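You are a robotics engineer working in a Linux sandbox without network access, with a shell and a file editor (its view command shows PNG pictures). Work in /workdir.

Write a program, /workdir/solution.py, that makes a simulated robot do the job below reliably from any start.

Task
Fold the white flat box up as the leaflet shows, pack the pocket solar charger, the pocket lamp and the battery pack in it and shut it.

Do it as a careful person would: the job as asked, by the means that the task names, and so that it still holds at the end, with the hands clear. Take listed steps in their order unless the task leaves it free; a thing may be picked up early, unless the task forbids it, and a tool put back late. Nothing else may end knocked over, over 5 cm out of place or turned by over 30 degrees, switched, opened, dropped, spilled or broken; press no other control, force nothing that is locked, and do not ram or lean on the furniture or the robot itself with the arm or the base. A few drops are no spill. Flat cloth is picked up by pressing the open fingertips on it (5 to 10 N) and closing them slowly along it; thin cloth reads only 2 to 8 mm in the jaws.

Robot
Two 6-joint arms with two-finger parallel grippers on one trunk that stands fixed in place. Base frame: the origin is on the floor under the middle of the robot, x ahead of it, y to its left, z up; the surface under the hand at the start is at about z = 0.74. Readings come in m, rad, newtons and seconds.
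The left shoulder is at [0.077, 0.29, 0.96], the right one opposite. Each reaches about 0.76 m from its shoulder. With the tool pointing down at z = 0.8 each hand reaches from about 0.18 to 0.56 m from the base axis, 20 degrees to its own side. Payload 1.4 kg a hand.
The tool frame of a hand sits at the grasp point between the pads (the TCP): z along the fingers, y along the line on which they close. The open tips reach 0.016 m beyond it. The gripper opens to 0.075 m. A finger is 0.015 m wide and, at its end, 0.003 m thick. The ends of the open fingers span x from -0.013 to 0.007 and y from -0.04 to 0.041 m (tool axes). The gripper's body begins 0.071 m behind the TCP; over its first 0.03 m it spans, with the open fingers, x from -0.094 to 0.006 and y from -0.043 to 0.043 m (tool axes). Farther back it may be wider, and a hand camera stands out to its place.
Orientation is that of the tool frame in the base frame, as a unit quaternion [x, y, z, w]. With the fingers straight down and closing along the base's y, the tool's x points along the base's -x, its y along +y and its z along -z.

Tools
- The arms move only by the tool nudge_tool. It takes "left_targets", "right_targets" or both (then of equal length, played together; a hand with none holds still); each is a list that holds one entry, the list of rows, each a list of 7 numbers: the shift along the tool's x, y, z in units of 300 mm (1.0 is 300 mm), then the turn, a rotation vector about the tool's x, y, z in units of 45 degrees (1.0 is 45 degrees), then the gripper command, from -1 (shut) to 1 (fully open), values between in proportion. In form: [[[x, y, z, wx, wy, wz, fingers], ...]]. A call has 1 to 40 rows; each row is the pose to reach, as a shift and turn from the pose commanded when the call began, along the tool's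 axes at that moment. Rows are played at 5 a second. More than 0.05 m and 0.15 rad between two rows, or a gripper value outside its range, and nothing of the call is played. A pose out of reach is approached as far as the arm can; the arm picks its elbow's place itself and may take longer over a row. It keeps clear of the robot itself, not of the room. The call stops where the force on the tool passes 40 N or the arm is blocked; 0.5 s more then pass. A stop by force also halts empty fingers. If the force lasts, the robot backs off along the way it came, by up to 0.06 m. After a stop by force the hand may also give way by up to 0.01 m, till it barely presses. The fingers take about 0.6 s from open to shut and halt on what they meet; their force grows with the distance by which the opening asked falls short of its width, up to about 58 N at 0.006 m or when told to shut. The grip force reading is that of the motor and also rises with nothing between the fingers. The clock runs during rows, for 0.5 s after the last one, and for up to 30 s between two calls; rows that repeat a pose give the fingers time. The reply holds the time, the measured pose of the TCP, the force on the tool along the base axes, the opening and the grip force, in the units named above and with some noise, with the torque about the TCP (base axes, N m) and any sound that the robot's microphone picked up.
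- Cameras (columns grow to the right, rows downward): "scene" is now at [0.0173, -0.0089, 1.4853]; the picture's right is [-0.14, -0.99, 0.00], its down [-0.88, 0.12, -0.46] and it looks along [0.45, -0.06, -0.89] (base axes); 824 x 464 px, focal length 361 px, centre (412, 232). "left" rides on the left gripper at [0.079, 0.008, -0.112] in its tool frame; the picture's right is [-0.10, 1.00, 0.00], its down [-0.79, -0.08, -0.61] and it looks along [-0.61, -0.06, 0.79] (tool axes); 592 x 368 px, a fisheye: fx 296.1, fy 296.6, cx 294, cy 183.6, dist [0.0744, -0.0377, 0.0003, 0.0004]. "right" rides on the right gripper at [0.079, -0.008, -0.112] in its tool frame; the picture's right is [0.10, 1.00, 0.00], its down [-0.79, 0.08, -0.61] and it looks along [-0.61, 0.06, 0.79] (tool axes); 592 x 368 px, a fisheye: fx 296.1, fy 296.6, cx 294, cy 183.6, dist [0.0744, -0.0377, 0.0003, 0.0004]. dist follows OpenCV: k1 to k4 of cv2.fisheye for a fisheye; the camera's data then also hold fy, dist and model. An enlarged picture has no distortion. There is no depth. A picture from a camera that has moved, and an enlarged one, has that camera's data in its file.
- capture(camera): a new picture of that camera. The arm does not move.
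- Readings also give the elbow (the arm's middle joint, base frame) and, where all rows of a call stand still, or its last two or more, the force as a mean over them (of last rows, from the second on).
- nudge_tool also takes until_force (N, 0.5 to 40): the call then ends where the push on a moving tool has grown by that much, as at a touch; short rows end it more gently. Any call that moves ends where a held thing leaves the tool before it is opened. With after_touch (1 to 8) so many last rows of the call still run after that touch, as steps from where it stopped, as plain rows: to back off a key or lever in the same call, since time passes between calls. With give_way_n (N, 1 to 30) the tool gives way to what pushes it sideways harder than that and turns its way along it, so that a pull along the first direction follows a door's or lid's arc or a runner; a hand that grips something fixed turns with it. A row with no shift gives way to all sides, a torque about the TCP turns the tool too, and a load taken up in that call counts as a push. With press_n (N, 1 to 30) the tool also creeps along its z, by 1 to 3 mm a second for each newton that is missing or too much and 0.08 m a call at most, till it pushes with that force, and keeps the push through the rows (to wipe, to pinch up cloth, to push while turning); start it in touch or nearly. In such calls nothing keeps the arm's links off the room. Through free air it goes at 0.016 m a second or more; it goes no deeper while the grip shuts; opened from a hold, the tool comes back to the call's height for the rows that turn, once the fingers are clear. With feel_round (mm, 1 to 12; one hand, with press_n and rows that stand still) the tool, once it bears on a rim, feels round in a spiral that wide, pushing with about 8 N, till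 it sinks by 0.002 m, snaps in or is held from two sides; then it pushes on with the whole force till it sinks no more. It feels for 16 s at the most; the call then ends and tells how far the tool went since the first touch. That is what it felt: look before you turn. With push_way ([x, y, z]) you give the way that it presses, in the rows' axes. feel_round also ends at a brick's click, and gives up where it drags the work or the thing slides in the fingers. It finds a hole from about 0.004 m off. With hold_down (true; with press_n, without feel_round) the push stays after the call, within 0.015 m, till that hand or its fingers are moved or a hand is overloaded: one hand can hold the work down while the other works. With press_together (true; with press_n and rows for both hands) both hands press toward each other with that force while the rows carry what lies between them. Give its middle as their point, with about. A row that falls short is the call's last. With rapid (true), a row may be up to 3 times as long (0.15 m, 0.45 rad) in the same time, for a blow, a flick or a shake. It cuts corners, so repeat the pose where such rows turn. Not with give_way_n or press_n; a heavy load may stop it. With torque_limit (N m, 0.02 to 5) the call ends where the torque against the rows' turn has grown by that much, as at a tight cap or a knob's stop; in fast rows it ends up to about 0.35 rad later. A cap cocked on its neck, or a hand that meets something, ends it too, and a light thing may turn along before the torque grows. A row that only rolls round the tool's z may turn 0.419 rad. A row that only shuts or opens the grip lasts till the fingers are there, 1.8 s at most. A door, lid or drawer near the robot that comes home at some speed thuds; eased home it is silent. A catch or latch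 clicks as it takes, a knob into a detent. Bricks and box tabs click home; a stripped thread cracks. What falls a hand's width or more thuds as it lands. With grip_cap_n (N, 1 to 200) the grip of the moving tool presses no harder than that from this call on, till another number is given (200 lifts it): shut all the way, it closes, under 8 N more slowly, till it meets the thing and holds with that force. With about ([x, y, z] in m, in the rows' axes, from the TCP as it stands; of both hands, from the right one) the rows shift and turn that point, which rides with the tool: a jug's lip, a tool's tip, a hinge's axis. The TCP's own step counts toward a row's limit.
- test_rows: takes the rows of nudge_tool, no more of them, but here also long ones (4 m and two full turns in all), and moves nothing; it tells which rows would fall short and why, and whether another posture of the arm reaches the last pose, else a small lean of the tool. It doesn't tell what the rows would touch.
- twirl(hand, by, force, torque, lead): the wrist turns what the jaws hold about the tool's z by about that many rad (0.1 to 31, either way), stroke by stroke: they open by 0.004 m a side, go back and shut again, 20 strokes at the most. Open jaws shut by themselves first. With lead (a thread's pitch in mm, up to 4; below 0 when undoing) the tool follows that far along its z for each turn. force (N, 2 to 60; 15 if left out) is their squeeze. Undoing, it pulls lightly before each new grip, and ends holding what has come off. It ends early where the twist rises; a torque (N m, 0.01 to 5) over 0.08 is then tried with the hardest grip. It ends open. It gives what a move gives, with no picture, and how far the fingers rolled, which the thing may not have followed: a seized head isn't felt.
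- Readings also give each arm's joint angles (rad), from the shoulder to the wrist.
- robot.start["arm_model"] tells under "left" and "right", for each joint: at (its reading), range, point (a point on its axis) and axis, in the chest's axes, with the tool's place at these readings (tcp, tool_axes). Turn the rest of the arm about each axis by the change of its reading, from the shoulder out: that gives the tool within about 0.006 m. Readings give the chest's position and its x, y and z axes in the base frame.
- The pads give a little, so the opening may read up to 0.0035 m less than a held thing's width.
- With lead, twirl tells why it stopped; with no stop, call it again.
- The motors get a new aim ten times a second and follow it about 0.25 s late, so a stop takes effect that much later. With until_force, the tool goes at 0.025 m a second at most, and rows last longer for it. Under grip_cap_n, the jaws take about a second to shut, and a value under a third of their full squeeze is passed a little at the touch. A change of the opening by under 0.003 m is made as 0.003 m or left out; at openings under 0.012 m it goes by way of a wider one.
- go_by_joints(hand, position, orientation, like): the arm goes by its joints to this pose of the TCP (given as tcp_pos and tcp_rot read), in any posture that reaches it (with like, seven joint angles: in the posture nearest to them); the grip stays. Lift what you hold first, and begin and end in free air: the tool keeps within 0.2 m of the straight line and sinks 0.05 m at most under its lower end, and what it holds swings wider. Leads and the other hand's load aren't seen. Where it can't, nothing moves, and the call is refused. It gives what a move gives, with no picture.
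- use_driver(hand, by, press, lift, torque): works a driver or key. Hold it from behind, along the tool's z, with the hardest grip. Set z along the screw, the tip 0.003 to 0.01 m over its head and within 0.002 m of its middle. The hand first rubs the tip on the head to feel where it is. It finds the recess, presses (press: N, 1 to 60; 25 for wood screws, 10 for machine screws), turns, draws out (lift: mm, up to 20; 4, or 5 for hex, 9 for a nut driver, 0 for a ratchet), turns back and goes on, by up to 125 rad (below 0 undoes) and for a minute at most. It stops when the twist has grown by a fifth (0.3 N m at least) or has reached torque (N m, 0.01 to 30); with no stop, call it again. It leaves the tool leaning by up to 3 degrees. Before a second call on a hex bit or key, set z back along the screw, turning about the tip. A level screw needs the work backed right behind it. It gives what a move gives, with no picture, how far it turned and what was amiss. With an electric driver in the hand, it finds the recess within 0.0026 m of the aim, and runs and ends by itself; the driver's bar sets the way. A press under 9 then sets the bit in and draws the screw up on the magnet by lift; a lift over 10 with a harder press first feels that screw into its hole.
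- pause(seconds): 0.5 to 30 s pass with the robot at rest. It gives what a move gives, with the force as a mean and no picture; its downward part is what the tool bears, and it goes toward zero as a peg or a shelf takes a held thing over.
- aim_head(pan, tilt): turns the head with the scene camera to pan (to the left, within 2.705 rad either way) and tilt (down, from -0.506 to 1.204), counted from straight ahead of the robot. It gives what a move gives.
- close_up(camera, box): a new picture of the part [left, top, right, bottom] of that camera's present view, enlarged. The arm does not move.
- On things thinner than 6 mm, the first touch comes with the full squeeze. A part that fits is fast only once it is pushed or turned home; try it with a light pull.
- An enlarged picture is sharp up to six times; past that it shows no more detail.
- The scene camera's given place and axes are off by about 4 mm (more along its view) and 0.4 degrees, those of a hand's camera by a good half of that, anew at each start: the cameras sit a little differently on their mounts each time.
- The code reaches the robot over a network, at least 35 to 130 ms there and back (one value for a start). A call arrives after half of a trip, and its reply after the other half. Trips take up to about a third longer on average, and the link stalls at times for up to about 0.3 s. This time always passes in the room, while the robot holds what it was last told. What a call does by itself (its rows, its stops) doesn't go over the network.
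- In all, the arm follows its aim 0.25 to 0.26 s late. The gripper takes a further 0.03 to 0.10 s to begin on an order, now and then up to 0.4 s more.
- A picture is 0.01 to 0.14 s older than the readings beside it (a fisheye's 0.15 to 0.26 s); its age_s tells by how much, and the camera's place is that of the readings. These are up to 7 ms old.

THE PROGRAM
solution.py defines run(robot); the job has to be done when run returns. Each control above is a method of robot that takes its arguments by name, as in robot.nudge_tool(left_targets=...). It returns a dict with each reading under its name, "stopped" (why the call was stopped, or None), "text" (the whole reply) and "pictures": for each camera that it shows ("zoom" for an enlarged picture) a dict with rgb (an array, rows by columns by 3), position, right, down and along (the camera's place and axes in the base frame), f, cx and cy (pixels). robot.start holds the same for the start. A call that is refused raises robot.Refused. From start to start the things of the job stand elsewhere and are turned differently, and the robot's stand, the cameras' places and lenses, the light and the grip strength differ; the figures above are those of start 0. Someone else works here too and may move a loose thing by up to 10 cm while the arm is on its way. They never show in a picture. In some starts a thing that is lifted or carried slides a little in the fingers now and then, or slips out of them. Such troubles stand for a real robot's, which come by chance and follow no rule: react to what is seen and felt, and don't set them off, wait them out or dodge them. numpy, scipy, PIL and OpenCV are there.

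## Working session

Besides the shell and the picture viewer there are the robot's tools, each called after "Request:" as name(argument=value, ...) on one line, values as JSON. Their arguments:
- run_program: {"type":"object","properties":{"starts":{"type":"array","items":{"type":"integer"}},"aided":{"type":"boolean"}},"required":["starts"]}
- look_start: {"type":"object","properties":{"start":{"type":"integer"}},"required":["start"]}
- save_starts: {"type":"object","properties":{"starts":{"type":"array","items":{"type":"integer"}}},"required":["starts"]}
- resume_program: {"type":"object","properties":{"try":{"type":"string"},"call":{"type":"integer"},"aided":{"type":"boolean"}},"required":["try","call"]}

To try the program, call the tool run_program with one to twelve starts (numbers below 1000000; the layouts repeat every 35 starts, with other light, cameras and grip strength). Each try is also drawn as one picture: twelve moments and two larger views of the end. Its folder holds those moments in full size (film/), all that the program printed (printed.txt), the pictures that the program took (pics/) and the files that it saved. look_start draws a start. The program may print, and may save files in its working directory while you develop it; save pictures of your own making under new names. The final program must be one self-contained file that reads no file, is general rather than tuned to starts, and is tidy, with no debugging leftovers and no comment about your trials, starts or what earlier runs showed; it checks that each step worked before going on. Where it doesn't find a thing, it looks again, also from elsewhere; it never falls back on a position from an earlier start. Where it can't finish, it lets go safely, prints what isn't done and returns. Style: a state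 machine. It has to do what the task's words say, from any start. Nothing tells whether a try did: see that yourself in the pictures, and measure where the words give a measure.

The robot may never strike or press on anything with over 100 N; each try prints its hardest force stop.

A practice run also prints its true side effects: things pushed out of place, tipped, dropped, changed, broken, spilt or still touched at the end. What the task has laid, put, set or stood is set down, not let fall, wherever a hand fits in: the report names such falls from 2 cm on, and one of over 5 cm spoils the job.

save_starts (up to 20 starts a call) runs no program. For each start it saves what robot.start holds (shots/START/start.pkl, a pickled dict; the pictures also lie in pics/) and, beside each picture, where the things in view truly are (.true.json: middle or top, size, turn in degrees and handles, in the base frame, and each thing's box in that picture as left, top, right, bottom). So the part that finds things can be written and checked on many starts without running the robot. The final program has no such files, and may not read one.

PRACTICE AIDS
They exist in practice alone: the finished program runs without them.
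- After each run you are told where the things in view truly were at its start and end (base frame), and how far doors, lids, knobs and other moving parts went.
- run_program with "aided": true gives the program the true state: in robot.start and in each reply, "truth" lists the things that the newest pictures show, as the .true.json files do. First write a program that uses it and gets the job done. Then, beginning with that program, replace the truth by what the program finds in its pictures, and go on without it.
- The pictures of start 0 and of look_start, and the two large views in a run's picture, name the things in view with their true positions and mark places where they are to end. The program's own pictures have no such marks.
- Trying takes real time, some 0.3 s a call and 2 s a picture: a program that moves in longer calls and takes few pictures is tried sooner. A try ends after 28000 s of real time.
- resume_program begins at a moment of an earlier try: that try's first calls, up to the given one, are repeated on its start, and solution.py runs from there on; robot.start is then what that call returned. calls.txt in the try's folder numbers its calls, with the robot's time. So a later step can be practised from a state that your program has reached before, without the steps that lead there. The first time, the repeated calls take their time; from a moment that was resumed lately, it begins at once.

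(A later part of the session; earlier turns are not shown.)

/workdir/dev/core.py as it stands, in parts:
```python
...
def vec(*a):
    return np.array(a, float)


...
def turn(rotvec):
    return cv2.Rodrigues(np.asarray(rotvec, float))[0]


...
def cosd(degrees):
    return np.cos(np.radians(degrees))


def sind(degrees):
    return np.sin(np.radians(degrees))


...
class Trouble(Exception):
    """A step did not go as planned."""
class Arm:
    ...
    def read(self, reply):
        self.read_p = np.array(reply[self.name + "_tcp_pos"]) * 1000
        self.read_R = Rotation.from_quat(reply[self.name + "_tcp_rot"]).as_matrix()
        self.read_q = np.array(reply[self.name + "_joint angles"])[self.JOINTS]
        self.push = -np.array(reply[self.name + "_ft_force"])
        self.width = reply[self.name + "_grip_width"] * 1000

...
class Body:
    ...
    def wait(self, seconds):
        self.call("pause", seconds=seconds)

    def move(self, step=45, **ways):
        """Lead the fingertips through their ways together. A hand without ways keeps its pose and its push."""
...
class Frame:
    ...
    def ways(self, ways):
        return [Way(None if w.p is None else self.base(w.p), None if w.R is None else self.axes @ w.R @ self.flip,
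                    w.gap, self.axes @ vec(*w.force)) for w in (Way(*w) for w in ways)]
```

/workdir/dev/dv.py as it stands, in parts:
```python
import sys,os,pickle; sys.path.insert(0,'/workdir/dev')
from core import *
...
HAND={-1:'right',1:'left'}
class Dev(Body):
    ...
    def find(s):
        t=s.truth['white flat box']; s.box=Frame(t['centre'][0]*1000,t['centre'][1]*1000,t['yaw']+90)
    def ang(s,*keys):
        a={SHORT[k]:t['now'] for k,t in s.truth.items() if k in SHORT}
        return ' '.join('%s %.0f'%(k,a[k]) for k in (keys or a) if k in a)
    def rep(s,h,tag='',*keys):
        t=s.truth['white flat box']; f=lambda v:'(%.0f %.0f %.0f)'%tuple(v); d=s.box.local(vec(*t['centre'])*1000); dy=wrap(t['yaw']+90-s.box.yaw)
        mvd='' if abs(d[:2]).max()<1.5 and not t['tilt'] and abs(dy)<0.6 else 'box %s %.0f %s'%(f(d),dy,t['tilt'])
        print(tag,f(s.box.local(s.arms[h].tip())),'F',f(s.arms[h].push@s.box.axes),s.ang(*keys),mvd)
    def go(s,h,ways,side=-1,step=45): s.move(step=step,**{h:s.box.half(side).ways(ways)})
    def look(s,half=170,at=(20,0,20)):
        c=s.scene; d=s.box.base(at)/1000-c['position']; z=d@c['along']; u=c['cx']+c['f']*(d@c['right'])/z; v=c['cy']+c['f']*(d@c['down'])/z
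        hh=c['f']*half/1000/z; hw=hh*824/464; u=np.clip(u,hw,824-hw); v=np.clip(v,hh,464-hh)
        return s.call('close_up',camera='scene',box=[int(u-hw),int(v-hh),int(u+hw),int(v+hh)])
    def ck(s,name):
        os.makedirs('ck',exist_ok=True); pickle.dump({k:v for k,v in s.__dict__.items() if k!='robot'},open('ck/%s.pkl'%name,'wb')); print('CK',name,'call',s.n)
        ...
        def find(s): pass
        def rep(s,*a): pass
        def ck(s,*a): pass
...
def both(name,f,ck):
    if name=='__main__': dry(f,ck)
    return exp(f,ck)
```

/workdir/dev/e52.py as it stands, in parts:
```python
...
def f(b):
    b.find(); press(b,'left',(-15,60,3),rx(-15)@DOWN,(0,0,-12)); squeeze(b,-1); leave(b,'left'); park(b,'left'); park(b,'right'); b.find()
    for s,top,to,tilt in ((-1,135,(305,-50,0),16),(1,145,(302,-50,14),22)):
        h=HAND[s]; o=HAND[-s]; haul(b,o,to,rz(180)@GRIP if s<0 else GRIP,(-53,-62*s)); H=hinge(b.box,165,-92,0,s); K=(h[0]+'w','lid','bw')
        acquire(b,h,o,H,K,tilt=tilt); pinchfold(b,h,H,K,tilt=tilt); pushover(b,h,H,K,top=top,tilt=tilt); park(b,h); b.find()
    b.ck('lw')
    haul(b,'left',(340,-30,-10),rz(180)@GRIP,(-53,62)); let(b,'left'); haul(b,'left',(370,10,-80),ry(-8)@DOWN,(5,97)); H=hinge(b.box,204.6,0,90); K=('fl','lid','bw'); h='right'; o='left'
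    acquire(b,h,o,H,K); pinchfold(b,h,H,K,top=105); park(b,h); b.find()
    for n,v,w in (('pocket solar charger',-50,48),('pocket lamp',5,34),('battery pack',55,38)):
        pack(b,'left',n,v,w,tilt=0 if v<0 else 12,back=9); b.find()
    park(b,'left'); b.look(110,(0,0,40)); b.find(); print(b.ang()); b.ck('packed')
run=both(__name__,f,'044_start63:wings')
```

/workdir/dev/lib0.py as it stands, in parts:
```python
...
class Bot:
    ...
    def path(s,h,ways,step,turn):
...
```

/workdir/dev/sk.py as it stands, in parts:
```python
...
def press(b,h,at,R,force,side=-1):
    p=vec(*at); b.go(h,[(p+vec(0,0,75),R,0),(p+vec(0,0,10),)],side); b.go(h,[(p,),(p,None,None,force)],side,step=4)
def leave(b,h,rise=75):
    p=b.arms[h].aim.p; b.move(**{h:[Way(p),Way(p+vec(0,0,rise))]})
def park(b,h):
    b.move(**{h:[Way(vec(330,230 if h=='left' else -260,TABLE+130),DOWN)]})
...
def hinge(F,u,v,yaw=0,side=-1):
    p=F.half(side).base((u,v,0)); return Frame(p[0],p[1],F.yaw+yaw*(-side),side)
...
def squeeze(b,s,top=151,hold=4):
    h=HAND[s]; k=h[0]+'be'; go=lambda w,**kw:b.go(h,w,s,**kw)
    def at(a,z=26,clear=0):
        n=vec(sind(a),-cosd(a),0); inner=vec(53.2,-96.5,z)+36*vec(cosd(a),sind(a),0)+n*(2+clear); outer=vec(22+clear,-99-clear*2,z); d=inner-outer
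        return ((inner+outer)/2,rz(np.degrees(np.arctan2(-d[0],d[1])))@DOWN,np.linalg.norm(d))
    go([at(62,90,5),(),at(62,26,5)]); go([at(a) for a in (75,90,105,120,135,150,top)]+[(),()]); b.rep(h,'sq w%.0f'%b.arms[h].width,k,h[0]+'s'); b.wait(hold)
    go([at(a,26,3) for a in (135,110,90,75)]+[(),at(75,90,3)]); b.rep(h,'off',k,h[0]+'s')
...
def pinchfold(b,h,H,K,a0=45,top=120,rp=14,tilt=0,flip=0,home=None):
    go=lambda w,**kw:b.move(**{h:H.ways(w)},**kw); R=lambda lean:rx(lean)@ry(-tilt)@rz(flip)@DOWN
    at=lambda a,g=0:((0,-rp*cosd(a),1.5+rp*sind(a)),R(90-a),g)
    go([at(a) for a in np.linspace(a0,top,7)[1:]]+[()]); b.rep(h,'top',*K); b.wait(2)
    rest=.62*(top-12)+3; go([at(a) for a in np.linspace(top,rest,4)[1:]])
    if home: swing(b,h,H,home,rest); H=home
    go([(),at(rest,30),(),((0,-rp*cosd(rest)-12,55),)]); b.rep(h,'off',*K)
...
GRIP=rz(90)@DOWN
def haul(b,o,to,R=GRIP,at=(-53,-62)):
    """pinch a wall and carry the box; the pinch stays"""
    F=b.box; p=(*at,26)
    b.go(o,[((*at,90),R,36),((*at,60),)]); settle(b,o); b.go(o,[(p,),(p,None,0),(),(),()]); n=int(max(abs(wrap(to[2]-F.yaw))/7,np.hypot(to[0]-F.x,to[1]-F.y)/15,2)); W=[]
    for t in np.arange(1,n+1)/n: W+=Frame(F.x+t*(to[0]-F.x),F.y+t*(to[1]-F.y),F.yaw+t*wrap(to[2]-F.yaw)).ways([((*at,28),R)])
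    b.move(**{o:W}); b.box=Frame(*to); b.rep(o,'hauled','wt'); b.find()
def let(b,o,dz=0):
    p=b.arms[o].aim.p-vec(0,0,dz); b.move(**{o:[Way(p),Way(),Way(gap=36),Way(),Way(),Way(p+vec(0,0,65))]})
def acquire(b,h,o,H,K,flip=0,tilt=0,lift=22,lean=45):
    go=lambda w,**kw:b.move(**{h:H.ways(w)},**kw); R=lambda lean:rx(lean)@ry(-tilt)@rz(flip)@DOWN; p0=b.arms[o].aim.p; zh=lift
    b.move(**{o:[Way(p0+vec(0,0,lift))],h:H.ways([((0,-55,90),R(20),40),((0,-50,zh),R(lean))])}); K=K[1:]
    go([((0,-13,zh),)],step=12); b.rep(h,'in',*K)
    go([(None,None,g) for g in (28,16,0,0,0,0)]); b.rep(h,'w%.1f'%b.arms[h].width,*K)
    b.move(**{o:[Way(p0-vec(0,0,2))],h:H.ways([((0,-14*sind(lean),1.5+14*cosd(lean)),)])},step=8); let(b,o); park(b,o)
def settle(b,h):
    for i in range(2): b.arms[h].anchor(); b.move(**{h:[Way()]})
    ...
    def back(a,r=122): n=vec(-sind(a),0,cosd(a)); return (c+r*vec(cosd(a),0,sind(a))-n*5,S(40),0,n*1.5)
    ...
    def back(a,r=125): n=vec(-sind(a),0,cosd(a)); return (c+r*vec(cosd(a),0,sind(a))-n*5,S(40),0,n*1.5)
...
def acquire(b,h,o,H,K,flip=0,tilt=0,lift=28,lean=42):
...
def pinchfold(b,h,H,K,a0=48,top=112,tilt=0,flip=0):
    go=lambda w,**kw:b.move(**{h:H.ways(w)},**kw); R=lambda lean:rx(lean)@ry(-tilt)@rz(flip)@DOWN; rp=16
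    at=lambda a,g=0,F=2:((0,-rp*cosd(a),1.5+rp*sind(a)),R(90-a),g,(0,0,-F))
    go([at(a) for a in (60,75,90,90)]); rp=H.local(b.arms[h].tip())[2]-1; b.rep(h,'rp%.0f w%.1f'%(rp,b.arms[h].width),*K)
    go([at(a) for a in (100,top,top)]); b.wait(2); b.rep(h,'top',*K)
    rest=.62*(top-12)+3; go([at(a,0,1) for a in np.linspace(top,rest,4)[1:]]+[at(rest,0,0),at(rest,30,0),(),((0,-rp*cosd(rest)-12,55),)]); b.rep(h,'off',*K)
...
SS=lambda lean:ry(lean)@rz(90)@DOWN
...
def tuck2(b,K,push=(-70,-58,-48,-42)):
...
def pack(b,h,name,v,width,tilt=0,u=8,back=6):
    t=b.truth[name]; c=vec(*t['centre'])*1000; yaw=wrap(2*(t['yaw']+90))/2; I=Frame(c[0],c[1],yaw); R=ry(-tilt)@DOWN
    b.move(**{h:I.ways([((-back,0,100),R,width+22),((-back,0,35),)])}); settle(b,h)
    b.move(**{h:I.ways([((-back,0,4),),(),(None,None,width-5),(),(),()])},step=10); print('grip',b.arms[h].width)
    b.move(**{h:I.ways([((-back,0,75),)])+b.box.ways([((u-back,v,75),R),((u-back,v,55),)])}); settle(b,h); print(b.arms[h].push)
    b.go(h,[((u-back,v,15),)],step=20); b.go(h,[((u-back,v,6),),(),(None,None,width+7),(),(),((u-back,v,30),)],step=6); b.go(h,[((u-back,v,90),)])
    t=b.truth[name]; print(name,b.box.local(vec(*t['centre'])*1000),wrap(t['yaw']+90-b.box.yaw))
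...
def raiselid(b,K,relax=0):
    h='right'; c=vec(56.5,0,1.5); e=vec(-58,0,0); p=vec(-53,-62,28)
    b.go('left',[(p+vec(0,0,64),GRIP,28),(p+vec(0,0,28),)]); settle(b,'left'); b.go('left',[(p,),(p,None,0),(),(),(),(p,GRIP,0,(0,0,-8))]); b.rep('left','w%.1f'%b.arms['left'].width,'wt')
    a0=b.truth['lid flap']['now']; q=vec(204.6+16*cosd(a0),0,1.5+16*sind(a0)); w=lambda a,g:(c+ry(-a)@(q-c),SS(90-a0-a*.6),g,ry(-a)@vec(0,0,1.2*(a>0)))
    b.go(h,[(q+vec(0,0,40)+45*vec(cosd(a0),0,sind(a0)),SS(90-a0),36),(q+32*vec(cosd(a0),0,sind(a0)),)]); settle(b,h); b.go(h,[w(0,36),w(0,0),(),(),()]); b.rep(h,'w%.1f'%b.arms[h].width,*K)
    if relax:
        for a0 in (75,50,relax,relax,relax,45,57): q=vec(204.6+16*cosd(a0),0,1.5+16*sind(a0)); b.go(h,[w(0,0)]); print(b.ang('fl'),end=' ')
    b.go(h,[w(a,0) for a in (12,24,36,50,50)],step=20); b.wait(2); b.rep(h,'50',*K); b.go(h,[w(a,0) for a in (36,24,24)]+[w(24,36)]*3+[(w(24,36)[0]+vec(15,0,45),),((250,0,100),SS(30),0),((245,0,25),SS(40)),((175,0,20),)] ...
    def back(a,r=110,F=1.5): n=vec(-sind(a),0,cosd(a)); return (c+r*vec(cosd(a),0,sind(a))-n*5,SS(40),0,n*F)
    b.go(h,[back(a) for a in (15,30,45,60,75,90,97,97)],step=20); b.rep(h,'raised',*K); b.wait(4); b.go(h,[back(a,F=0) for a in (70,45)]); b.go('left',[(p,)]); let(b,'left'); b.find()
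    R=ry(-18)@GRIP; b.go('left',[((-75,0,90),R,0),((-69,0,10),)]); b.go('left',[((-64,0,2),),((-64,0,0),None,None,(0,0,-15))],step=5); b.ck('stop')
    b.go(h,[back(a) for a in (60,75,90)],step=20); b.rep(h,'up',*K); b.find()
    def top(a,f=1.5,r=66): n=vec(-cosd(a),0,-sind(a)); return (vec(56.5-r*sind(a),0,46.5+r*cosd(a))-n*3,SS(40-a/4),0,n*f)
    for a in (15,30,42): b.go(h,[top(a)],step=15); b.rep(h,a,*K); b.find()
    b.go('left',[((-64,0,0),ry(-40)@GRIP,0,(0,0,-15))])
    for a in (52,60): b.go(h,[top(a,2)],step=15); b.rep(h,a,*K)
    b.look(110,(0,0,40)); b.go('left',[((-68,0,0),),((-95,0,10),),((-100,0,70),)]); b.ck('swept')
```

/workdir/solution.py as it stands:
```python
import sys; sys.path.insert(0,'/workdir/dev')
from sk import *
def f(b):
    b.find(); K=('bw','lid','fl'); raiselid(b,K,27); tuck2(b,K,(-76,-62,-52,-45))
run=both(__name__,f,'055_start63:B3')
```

```bash
cd /workdir; python3 - <<'E'
s=open('dev/sk.py').read()
s=s.replace("b.ck('under')\n    def back(a,r=110","b.ck('under'); raise2(b,K)\ndef raise2(b,K):\n    h='right'; c=vec(56.5,0,1.5); p=vec(-53,-62,28)\n    def back(a,r=110")
open('dev/sk.py','w').write(s)
s=open('dev/dv.py').read()
s=s.replace("s.ang(*keys),mvd)\n","s.ang(*keys),mvd)\n        if abs(d[:2]).max()>30: raise Trouble('box moved')\n")
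open('dev/dv.py','w').write(s)
E
cat > dev/e55.py <<'E'
import sys; sys.path.insert(0,'/workdir/dev')
from sk import *
def f(b):
    K=('bw','lid','fl'); p=vec(-53,-62,28); b.go('left',[(p,)]); let(b,'left'); b.find()
    for n,v,w in (('pocket solar charger',-50,48),('pocket lamp',5,34),('battery pack',55,38)):
        pack(b,'left',n,v,w,tilt=0 if v<0 else 12,back=9); b.find()
    b.go('left',[(p+vec(0,0,64),GRIP,28),(p+vec(0,0,28),)]); settle(b,'left'); b.go('left',[(p,),(p,None,0),(),(),(),(p,GRIP,0,(0,0,-8))]); b.ck('packed')
    raise2(b,K); tuck2(b,K,(-76,-62,-52,-45))
run=both(__name__,f,'072_start63:under')
E
python3 dev/e55.py | grep -E '!|TROUBLE|dry'; cp dev/e55.py solution.py
```

```text
  ! call 354 left margin 3 x 333 [546.  105.2 844. ] [ 21.1  62.2  36.7  77.3 101.6  91.7]
  ! call 388 arms 25
  ! call 389 arms 26
dry end 396 seconds 100.2
```

Request:
resume_program(try="072_start63", call=331, aided=true)

```text
start 63: the program ran to its end; ended at 835 s after 70 calls; force stops 0; side effects: none; picture: runs/073_start63/film.png
truly, at the start (base frame, m): white flat box middle [0.378, -0.088, 0.741], turned -90.0 degrees; pocket solar charger middle [0.356, 0.105, 0.748], turned 56.0 degrees; white flat box inside top [0.38, -0.088, 0.743], turned -90.0 degrees; pocket lamp middle [0.453, 0.107, 0.749], turned -126.0 degrees; battery pack middle [0.548, 0.113, 0.749], turned -26.0 degrees; white flat box front wall middle [0.299, -0.088, 0.741], turned to -0.0 degrees (shut 90.0, open 0.0); white flat box wall top middle [0.273, -0.088, 0.741], turned to -0.0 degrees (shut 90.0, open 0.0); white flat box inner wall middle [0.248, -0.088, 0.741], turned to -0.0 degrees (shut 90.0, open 0.0); white flat box right front ear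 middle [0.297, -0.207, 0.741], turned to -0.0 degrees (shut 90.0, open 0.0); white flat box right side middle [0.378, -0.207, 0.741], turned to 0.0 degrees (shut 90.0, open 0.0); white flat box left front ear middle [0.297, 0.031, 0.741], turned to -0.0 degrees (shut 90.0, open 0.0); white flat box back wall middle [0.458, -0.088, 0.741], turned to -0.0 degrees (shut 90.0, open 0.0); white flat box left side middle [0.378, 0.031, 0.741], turned to 0.0 degrees (shut 90.0, open 0.0); white flat box right back ear middle [0.457, -0.207, 0.741], turned to 0.0 degrees (shut 90.0, open 0.0); white flat box left back ear middle [0.457, 0.031, 0.741], turned to 0.0 degrees (shut 90.0, open 0.0); white flat box lid middle [0.532, -0.088, 0.741], turned to -0.0 degrees (shut 90.0, open 0.0)
truly, at the end (base frame, m): white flat box middle [0.356, 0.03, 0.741], turned -173.0 degrees; pocket solar charger middle [0.308, 0.01, 0.751], turned 8.0 degrees; white flat box inside top [0.356, 0.028, 0.743], turned -173.0 degrees; pocket lamp middle [0.36, 0.02, 0.752], turned -173.0 degrees; battery pack middle [0.41, 0.026, 0.752], turned -174.0 degrees; white flat box wall top middle [0.349, 0.083, 0.787], turned to 87.4 degrees (shut 90.0, open 0.0); white flat box front wall middle [0.348, 0.086, 0.764], turned to 89.4 degrees (shut 90.0, open 0.0); white flat box inner wall middle [0.349, 0.079, 0.765], turned to 91.7 degrees (shut 90.0, open 0.0); white flat box lid middle [0.365, -0.043, 0.827], turned to 50.7 degrees (shut 90.0, open 0.0); white flat box right lid wing middle [0.274, -0.038, 0.826], turned to 97.6 degrees (shut 90.0, open 0.0); white flat box lid flap middle [0.362, -0.018, 0.889], turned to 37.5 degrees (shut 90.0, open 0.0); white flat box right side middle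 [0.26, 0.018, 0.764], turned to 91.5 degrees (shut 90.0, open 0.0); white flat box left side middle [0.451, 0.042, 0.764], turned to 90.9 degrees (shut 90.0, open 0.0); white flat box back wall middle [0.365, -0.04, 0.759], turned to 51.8 degrees (shut 90.0, open 0.0); white flat box right back ear middle [0.292, -0.032, 0.763], turned to 90.4 degrees (shut 90.0, open 0.0); white flat box left lid wing middle [0.453, -0.015, 0.826], turned to 92.6 degrees (shut 90.0, open 0.0)
truly, parts that move: white flat box front wall turns from 90 (shut) to 0 (open) degrees: -0 at the start, -0 to 90.3 on the way, 89.4 at the end; white flat box wall top turns from 90 (shut) to 0 (open) degrees: -0 at the start, -0 to 88.7 on the way, 87.4 at the end; white flat box inner wall turns from 90 (shut) to 0 (open) degrees: -0 at the start, -0 to 92.2 on the way, 91.7 at the end; white flat box right front ear turns from 90 (shut) to 0 (open) degrees: -0 at the start, -0 to -0 on the way, -0 at the end; white flat box right side turns from 90 (shut) to 0 (open) degrees: 0 at the start, 0 to 91.7 on the way, 91.5 at the end; white flat box left front ear turns from 90 (shut) to 0 (open) degrees: -0 at the start, -0 to -0 on the way, -0 at the end; white flat box back wall turns from 90 (shut) to 0 (open) degrees: -0 at the start, -0.4 to 90.8 on the way, 51.8 at the end; white flat box left side turns from 90 (shut) to 0 (open) degrees: 0 at the start, 0 to 91.1 on the way, 90.9 at the end
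grip 47.199999999999996
[-1.6  1.7  1.3]
pocket solar charger [ 11.4 -50.7  11. ] -180.0
grip 33.2
[-0.5 -0.9  1.2]
pocket lamp [10.5  2.2 12. ] 0.0
grip 37.6
[ 1.6 -1.2  0.2]
battery pack [10.5 54.  12. ] -1.0
CK packed call 367
raised (45 -1 113) F (-2 0 -1) bw 91 lid 10 fl 62 
CK stop call 374
up (58 -1 112) F (-1 -1 1) bw 88 lid 4 fl 62 
15 (41 -1 111) F (-1 -0 -0) bw 91 lid 9 fl 62 box (-6 -3 1) -2 0
30 (29 -0 104) F (-3 -0 -1) bw 91 lid 18 fl 62 box (-2 0 6) 0 4
42 (20 -1 96) F (-3 1 -1) bw 91 lid 32 fl 62 box (0 0 5) 0 4
52 (13 -2 86) F (-4 1 -1) bw 91 lid 43 fl 62 box (-4 -0 3) 0 1
60 (8 -2 78) F (-3 1 -0) bw 91 lid 53 fl 62 box (-4 -0 2) -1 0
CK swept call 383
64 (5 -2 74) F (-1 -1 -2) bw 91 lid 58 fl 62 box (-4 -0 1) -1 0
-76 (-79 -1 72) F (1 -0 -0) bw 91 lid 58 fl 62 
-62 (-62 0 74) F (1 1 0) bw 91 lid 58 fl 63 
-52 (-56 1 68) F (3 0 1) bw 91 lid 58 fl 76 
-45 (-51 1 65) F (5 0 3) bw 91 lid 57 fl 86 
72 (-47 1 57) F (2 -0 4) bw 91 lid 60 fl 95 
79 (-48 1 49) F (2 -1 4) bw 91 lid 64 fl 96 
away (-82 1 63) F (-1 -1 0) bw 91 lid 75 fl 71 box (-2 0 1) 0 0
F6 (-2 -2 50) F (-4 -0 -9) bw 91 lid 84 fl 38 box (-2 0 1) 0 0
F15 (-1 -2 46) F (-2 1 -15) bw 91 lid 86 fl 19 box (-2 0 1) 0 0
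off (-8 0 118) F (-0 0 0) bw 75 lid 60 fl 37 box (-2 0 1) 0 0
fw 89 wt 87 iw 92 rfe 90 rs 92 lfe 90 bw 52 ls 91 rbe 90 lbe 92 lid 51 rw 98 lw 93 fl 38
CK shut call 401
```

```bash
cd /workdir; cat >> dev/sk.py <<'E'
def tuck3(b,K,s=17):
    h='right'; go=lambda w,**kw:b.go(h,w,**kw); R=ry(-48)@rz(90)@DOWN; d=lambda a:vec(cosd(a),0,sind(a))
    def top(a,f=2.5,r=66,fu=0): n=vec(-cosd(a),0,-sind(a)); return (vec(56.5-r*sind(a),0,46.5+r*cosd(a))-n*1,SS(25),0,n*f+vec(fu,0,0))
    def flap(a,th,F,off=3): n=d(a+th+180); return (vec(56.5,0,46.5)+103*d(a+90)+s*d(a+90+th)-n*off,R,0,n*F)
    b.find(); go([top(62,3)],step=10); b.rep(h,62,*K)
    b.go('left',[((-110,0,110),R,0),flap(62,55,0,20)])
    for th,F in ((62,0),(80,3),(95,5),(110,7)): b.go('left',[flap(62,th,F)],step=5); b.rep('left',th,*K)
    for a in (68,74,79):
        b.move(step=5,right=b.box.ways([top(a,4,66,-1.5)]),left=b.box.ways([flap(a,108,6.5)])); b.rep('left',a,*K)
    b.go('left',[((-80,0,64),)]); b.rep('left','away',*K)
    for F in (6,15): go([top(90,F,72)],step=10); b.rep(h,'F%d'%F,*K)
    b.wait(5); go([top(90,0),((-10,0,120),)],step=15); b.rep(h,'off',*K); leave(b,'left'); park(b,'left'); park(b,h); b.wait(10); b.look(110,(0,0,40)); print(b.ang()); b.ck('shut')
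E
cat > dev/e56.py <<'E'
import sys; sys.path.insert(0,'/workdir/dev')
from sk import *
def f(b): tuck3(b,('bw','lid','fl'))
run=both(__name__,f,'073_start63:swept')
E
python3 dev/e56.py | grep -E '!|TROUBLE|dry'; cp dev/e56.py solution.py
```

```text
  ! call 389 arms 25
  ! call 390 arms 22
  ! call 391 arms 22
  ! call 392 arms 22
dry end 399 seconds 20.0
```

Request:
resume_program(try="073_start63", call=383, aided=true)

```text
start 63: the program ran to its end; ended at 837 s after 19 calls; force stops 0; side effects: none; picture: runs/074_start63/film.png
truly, at the start (base frame, m): white flat box middle [0.378, -0.088, 0.741], turned -90.0 degrees; pocket solar charger middle [0.356, 0.105, 0.748], turned 56.0 degrees; white flat box inside top [0.38, -0.088, 0.743], turned -90.0 degrees; pocket lamp middle [0.453, 0.107, 0.749], turned -126.0 degrees; battery pack middle [0.548, 0.113, 0.749], turned -26.0 degrees; white flat box front wall middle [0.299, -0.088, 0.741], turned to -0.0 degrees (shut 90.0, open 0.0); white flat box wall top middle [0.273, -0.088, 0.741], turned to -0.0 degrees (shut 90.0, open 0.0); white flat box inner wall middle [0.248, -0.088, 0.741], turned to -0.0 degrees (shut 90.0, open 0.0); white flat box right front ear middle [0.297, -0.207, 0.741], turned to -0.0 degrees (shut 90.0, open 0.0); white flat box right side middle [0.378, -0.207, 0.741], turned to 0.0 degrees (shut 90.0, open 0.0); white flat box left front ear middle [0.297, 0.031, 0.741], turned to -0.0 degrees (shut 90.0, open 0.0); white flat box back wall middle [0.458, -0.088, 0.741], turned to -0.0 degrees (shut 90.0, open 0.0); white flat box left side middle [0.378, 0.031, 0.741], turned to 0.0 degrees (shut 90.0, open 0.0); white flat box right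 back ear middle [0.457, -0.207, 0.741], turned to 0.0 degrees (shut 90.0, open 0.0); white flat box left back ear middle [0.457, 0.031, 0.741], turned to 0.0 degrees (shut 90.0, open 0.0); white flat box lid middle [0.532, -0.088, 0.741], turned to -0.0 degrees (shut 90.0, open 0.0)
truly, at the end (base frame, m): white flat box middle [0.355, 0.034, 0.741], turned -173.0 degrees; pocket solar charger middle [0.307, 0.015, 0.751], turned 7.0 degrees; white flat box inside top [0.355, 0.032, 0.743], turned -173.0 degrees; pocket lamp middle [0.359, 0.024, 0.752], turned -173.0 degrees; battery pack middle [0.409, 0.029, 0.752], turned -175.0 degrees; white flat box wall top middle [0.348, 0.087, 0.787], turned to 87.4 degrees (shut 90.0, open 0.0); white flat box front wall middle [0.348, 0.09, 0.764], turned to 89.4 degrees (shut 90.0, open 0.0); white flat box inner wall middle [0.349, 0.083, 0.765], turned to 91.7 degrees (shut 90.0, open 0.0); white flat box lid middle [0.363, -0.034, 0.826], turned to 55.1 degrees (shut 90.0, open 0.0); white flat box lid flap middle [0.359, -0.001, 0.873], turned to 78.9 degrees (shut 90.0, open 0.0); white flat box right lid wing middle [0.272, -0.029, 0.824], turned to 97.6 degrees (shut 90.0, open 0.0); white flat box right side middle [0.26, 0.023, 0.764], turned to 91.5 degrees (shut 90.0, open 0.0); white flat box left side middle [0.45, 0.045, 0.764], turned to 90.9 degrees (shut 90.0, open 0.0); white flat box back wall middle [0.363, -0.036, 0.759], turned to 52.1 degrees (shut 90.0, open 0.0); white flat box right back ear middle [0.291, -0.027, 0.763], turned to 89.2 degrees (shut 90.0, open 0.0); white flat box left lid wing middle [0.452, -0.008, 0.824], turned to 92.5 degrees (shut 90.0, open 0.0)
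truly, parts that move: white flat box front wall turns from 90 (shut) to 0 (open) degrees: -0 at the start, -0 to 90.3 on the way, 89.4 at the end; white flat box wall top turns from 90 (shut) to 0 (open) degrees: -0 at the start, -0 to 88.7 on the way, 87.4 at the end; white flat box inner wall turns from 90 (shut) to 0 (open) degrees: -0 at the start, -0 to 92.2 on the way, 91.7 at the end; white flat box right front ear turns from 90 (shut) to 0 (open) degrees: -0 at the start, -0 to 89.7 on the way, 89.6 at the end; white flat box right side turns from 90 (shut) to 0 (open) degrees: 0 at the start, 0 to 91.7 on the way, 91.5 at the end; white flat box left front ear turns from 90 (shut) to 0 (open) degrees: -0 at the start, -0 to -0 on the way, -0 at the end; white flat box back wall turns from 90 (shut) to 0 (open) degrees: -0 at the start, -0 to 90.7 on the way, 52.1 at the end; white flat box left side turns from 90 (shut) to 0 (open) degrees: 0 at the start, 0 to 91 on the way, 90.9 at the end
62 (3 -2 74) F (-3 0 -1) bw 91 lid 58 fl 62 box (-6 -0 1) 0 0
62 (-51 1 89) F (0 1 -2) bw 91 lid 58 fl 71 box (-6 -0 1) 0 0
80 (-47 0 84) F (2 -1 -4) bw 91 lid 58 fl 92 box (-6 -0 1) 0 0
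95 (-44 -1 79) F (2 1 -1) bw 90 lid 59 fl 107 box (-6 -0 1) 0 0
110 (-37 -1 80) F (4 0 2) bw 90 lid 59 fl 128 box (-6 -0 1) 0 0
68 (-39 0 72) F (3 0 -1) bw 91 lid 62 fl 133 box (-6 -0 1) 0 0
74 (-40 -0 63) F (4 1 1) bw 90 lid 69 fl 136 box (-6 -0 1) 0 0
79 (-41 -0 54) F (3 1 1) bw 90 lid 75 fl 138 box (-6 -0 1) 0 0
away (-84 2 65) F (-1 -1 1) bw 91 lid 74 fl 99 box (-6 -0 1) 0 0
F6 (-6 -2 42) F (-2 2 -6) bw 91 lid 93 fl 87 box (-6 -0 1) 0 0
F15 (-4 -1 40) F (-1 -1 -14) bw 91 lid 93 fl 87 box (-6 -0 1) 0 0
off (-10 -1 119) F (-0 -0 0) bw 74 lid 60 fl 79 box (-6 -0 1) 0 0
fw 89 wt 87 iw 92 rfe 90 rs 92 lfe 90 bw 52 ls 91 rbe 89 lbe 89 lid 55 rw 98 lw 93 fl 79
CK shut call 402
```

```bash
cd /workdir; cat >> dev/sk.py <<'E'
ER=lambda a:vec(-sind(a),0,cosd(a))
EN=lambda a:vec(-cosd(a),0,-sind(a))
LP=lambda a,r,v,d:vec(56.5,v,46.5)+r*ER(a)+d*EN(a)
def wideV(a,vi,F=2,Fv=0,g=62,roll=18,r=66,fu=0):
    R=turn(-ER(a)*np.radians(roll))@ry(55-.6*a)@rz(180)@DOWN; e=R[:,1]*np.sign(-R[1,1])
    return (LP(a,r,vi,-3)+e*g/2,R,g,EN(a)*F+vec(fu,Fv,0))
def plate(a,v,Fv=0,F=0,roll=12): return (LP(a,62,v,18),turn(ER(a)*np.radians(roll))@ry(-10)@GRIP,0,EN(a)*F+vec(0,-Fv,0))
def liftlid(b,K):
    h='right'; c=vec(56.5,0,1.5); p=vec(-53,-62,28)
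    b.go('left',[(p+vec(0,0,64),GRIP,28),(p+vec(0,0,28),)]); settle(b,'left'); b.go('left',[(p,),(p,None,0),(),(),(),(p,GRIP,0,(0,0,-8))])
    a0=57; q=vec(204.6+16*cosd(a0),0,1.5+16*sind(a0)); w=lambda a,g:(c+ry(-a)@(q-c),SS(90-a0-a*.6),g,ry(-a)@vec(0,0,1.2*(a>0)))
    b.go(h,[(q+vec(0,0,40)+45*vec(cosd(a0),0,sind(a0)),SS(90-a0),36),(q+32*vec(cosd(a0),0,sind(a0)),)]); settle(b,h); b.go(h,[w(0,36),w(0,0),(),(),()])
    b.go(h,[w(a,0) for a in (12,24,36,50,50,50,50,36,24,24)]+[w(24,36)]*3+[(w(24,36)[0]+vec(15,0,45),),((250,0,100),SS(30),0),((245,0,25),SS(40)),((175,0,20),)],step=30)
    b.go(h,[back(a) for a in (15,30,45,60,75,90,97,97)],step=20); b.rep(h,'raised',*K); b.wait(3); b.go(h,[back(a,F=0) for a in (70,45)]); b.go('left',[(p,)]); let(b,'left'); b.find()
def back(a,r=110,F=1.5,v=0): n=vec(-sind(a),0,cosd(a)); return (vec(56.5,v,1.5)+r*vec(cosd(a),0,sind(a))-n*5,SS(40),0,n*F)
def wingsin(b,K):
    h='right'; R=ry(-18)@GRIP; b.go('left',[((-80,-20,90),R,0),((-72,-20,10),)]); b.go('left',[((-64,-20,2),),((-64,-20,0),None,None,(0,0,-15))],step=5)
    b.go(h,[back(a,v=-25) for a in (45,60,75,90)]+[(LP(a,66,-35,-3),SS(40),0,EN(a)*2) for a in (12,25)],step=20); b.rep(h,'up',*K); b.find()
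    b.go(h,[wideV(32,-52,2.5,g=g) for g in (0,20,40,62)],step=20); b.rep(h,'V',*K)
    b.go('left',[((-66,-20,0),),((-95,-20,10),),((-100,0,80),),((-40,135,130),plate(35,0)[1]),plate(35,125)]); settle(b,'left'); b.rep('left','by',*K); b.find(); b.ck('by')
    two=lambda r,l,**kw:b.move(right=b.box.ways(r),left=b.box.ways(l),**kw)
    two([wideV(35,-40,2.5,2),wideV(35,-29,2.5,6),wideV(35,-29,2.5,6)],[plate(35,107,2),plate(35,95,6),plate(35,95,6)],step=6); b.rep('left','in',*K); b.look(110,(0,0,40))
    for a in (45,54,62): two([wideV(a,-29,3,6,fu=-1)],[plate(a,95,6,.5)],step=6); b.rep('left',a,*K)
    two([wideV(62,-40,3.5),wideV(62,-52,3.5)],[plate(62,107),plate(62,125)],step=10); b.rep(h,'out',*K); b.find(); b.ck('wings in')
def tuck4(b,K,s=19):
    h='right'; R=ry(-48)@rz(90)@DOWN; d=lambda a:vec(cosd(a),0,sind(a))
    def flap(a,th,F,off=3): n=d(a+th+180); return (vec(56.5,20,46.5)+103*d(a+90)+s*d(a+90+th)-n*off,R,0,n*F)
    b.go('left',[((-60,130,120),),((-110,20,110),R,0),flap(62,50,0,20)])
    for th,F in ((62,0),(80,2),(95,3.5),(105,4.5)): b.go('left',[flap(62,th,F)],step=5); b.rep('left',th,*K)
    for a in (68,74,79):
        b.move(step=5,right=b.box.ways([wideV(a,-52,5,fu=-1.5)]),left=b.box.ways([flap(a,103,4.5)])); b.rep('left',a,*K)
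    b.go('left',[((-80,20,64),)]); b.rep('left','away',*K)
    for F in (8,16): b.go(h,[wideV(90,-52,F)],step=10); b.rep(h,'F%d'%F,*K)
    b.wait(5); b.go(h,[wideV(90,-52,0),((0,-85,120),)],step=15); b.rep(h,'off',*K); leave(b,'left'); park(b,'left'); park(b,h); b.wait(10); b.look(110,(0,0,40)); print(b.ang()); b.ck('shut')
E
cat > dev/e57.py <<'E'
import sys; sys.path.insert(0,'/workdir/dev')
from sk import *
def f(b):
    b.find(); press(b,'left',(-15,60,3),rx(-15)@DOWN,(0,0,-12)); squeeze(b,-1); leave(b,'left'); park(b,'left'); park(b,'right'); b.find()
    for s,to,tilt in ((-1,(305,-50,0),16),(1,(302,-50,14),22)):
        h=HAND[s]; o=HAND[-s]; haul(b,o,to,rz(180)@GRIP if s<0 else GRIP,(-53,-62*s)); H=hinge(b.box,165,-92,0,s); K=(h[0]+'w','lid','bw')
        acquire(b,h,o,H,K,tilt=tilt); pinchfold(b,h,H,K,tilt=tilt,top=102); park(b,h); b.find()
    haul(b,'left',(340,-30,-10),rz(180)@GRIP,(-53,62)); let(b,'left'); haul(b,'left',(345,10,-76),ry(-8)@DOWN,(5,97)); H=hinge(b.box,204.6,0,90); K=('fl','lid','bw'); h='right'; o='left'
    acquire(b,h,o,H,K); pinchfold(b,h,H,K,top=102); park(b,h); b.find()
    for n,v,w in (('pocket solar charger',-50,48),('pocket lamp',5,34),('battery pack',55,38)):
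        pack(b,'left',n,v,w,tilt=0 if v<0 else 12,back=9); b.find()
    park(b,'left'); b.look(110,(0,0,40)); b.find(); print(b.ang()); b.ck('packed')
    K=('bw','lid','fl','rw','lw'); liftlid(b,K); b.ck('lifted'); wingsin(b,K)
run=both(__name__,f,'044_start63:wings')
E
python3 dev/e57.py | grep -E '!|TROUBLE|dry'; cp dev/e57.py solution.py
```

```text
  ! call 279 left margin 3 x 317 [546.1 105.2 844. ] [ 21.1  62.2  36.7  77.3 101.6  91.7]
  ! call 293 left margin 56 x 157 [265.6  27.2 773.2] [ 46.1  28.7 114.9  32.1  89.3  62.3]
  ! call 301 left margin 56 x 159 [265.6  27.2 773.2] [ 46.1  28.7 114.9  32.1  89.3  62.3]
  ! call 302 left margin 42 x 161 [268.4  28.2 842.9] [ 45.7  20.3 108.9  46.1  89.3  61.9]
  ! call 304 left margin 44 x 172 [277.7  93.  715.5] [ 33.2  31.7 131.1   9.2  83.5  49.7]
  ! call 310 arms -7
  ! call 311 arms -0
  ! call 312 arms 11
  ! call 313 arms 21
dry end 314 seconds 213.8
```

```bash
cd /workdir; ls dev | tr '\n' ' '; echo; wc -l dev/core.py dev/dv.py dev/sk.py dev/ik.py dev/e57.py; cat dev/e57.py
```

```text
__pycache__ bot1.py bot2.py c1.py cal1.py cal2.py cal3.py chk.py ck core.py dv.py e1.py e10.py e11.py e12.py e13.py e14.py e15.py e16.py e17.py e18.py e19.py e2.py e20.py e21.py e22.py e23.py e24.py e25.py e26.py e27.py e28.py e29.py e3.py e30.py e31.py e32.py e33.py e34.py e35.py e36.py e37.py e38.py e39.py e4.py e40.py e41.py e42.py e43.py e44.py e45.py e46.py e47.py e48.py e49.py e5.py e50.py e51.py e52.py e53.py e54.py e55.py e56.py e57.py e6.py e7.py e8.py e9.py fric.py g1.py geo.py ik.py kin0.py lib0.py model0.py mont.py plan1.py plan2.py qerr.py rays.py rays2.py reach.py rect.py sk.py stiff.py survey.py 
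  257 dev/core.py
   76 dev/dv.py
  270 dev/sk.py
   23 dev/ik.py
   14 dev/e57.py
  640 total
import sys; sys.path.insert(0,'/workdir/dev')
from sk import *
def f(b):
    b.find(); press(b,'left',(-15,60,3),rx(-15)@DOWN,(0,0,-12)); squeeze(b,-1); leave(b,'left'); park(b,'left'); park(b,'right'); b.find()
    for s,to,tilt in ((-1,(305,-50,0),16),(1,(302,-50,14),22)):
        h=HAND[s]; o=HAND[-s]; haul(b,o,to,rz(180)@GRIP if s<0 else GRIP,(-53,-62*s)); H=hinge(b.box,165,-92,0,s); K=(h[0]+'w','lid','bw')
        acquire(b,h,o,H,K,tilt=tilt); pinchfold(b,h,H,K,tilt=tilt,top=102); park(b,h); b.find()
    haul(b,'left',(340,-30,-10),rz(180)@GRIP,(-53,62)); let(b,'left'); haul(b,'left',(345,10,-76),ry(-8)@DOWN,(5,97)); H=hinge(b.box,204.6,0,90); K=('fl','lid','bw'); h='right'; o='left'
    acquire(b,h,o,H,K); pinchfold(b,h,H,K,top=102); park(b,h); b.find()
    for n,v,w in (('pocket solar charger',-50,48),('pocket lamp',5,34),('battery pack',55,38)):
        pack(b,'left',n,v,w,tilt=0 if v<0 else 12,back=9); b.find()
    park(b,'left'); b.look(110,(0,0,40)); b.find(); print(b.ang()); b.ck('packed')
    K=('bw','lid','fl','rw','lw'); liftlid(b,K); b.ck('lifted'); wingsin(b,K)
run=both(__name__,f,'044_start63:wings')
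```

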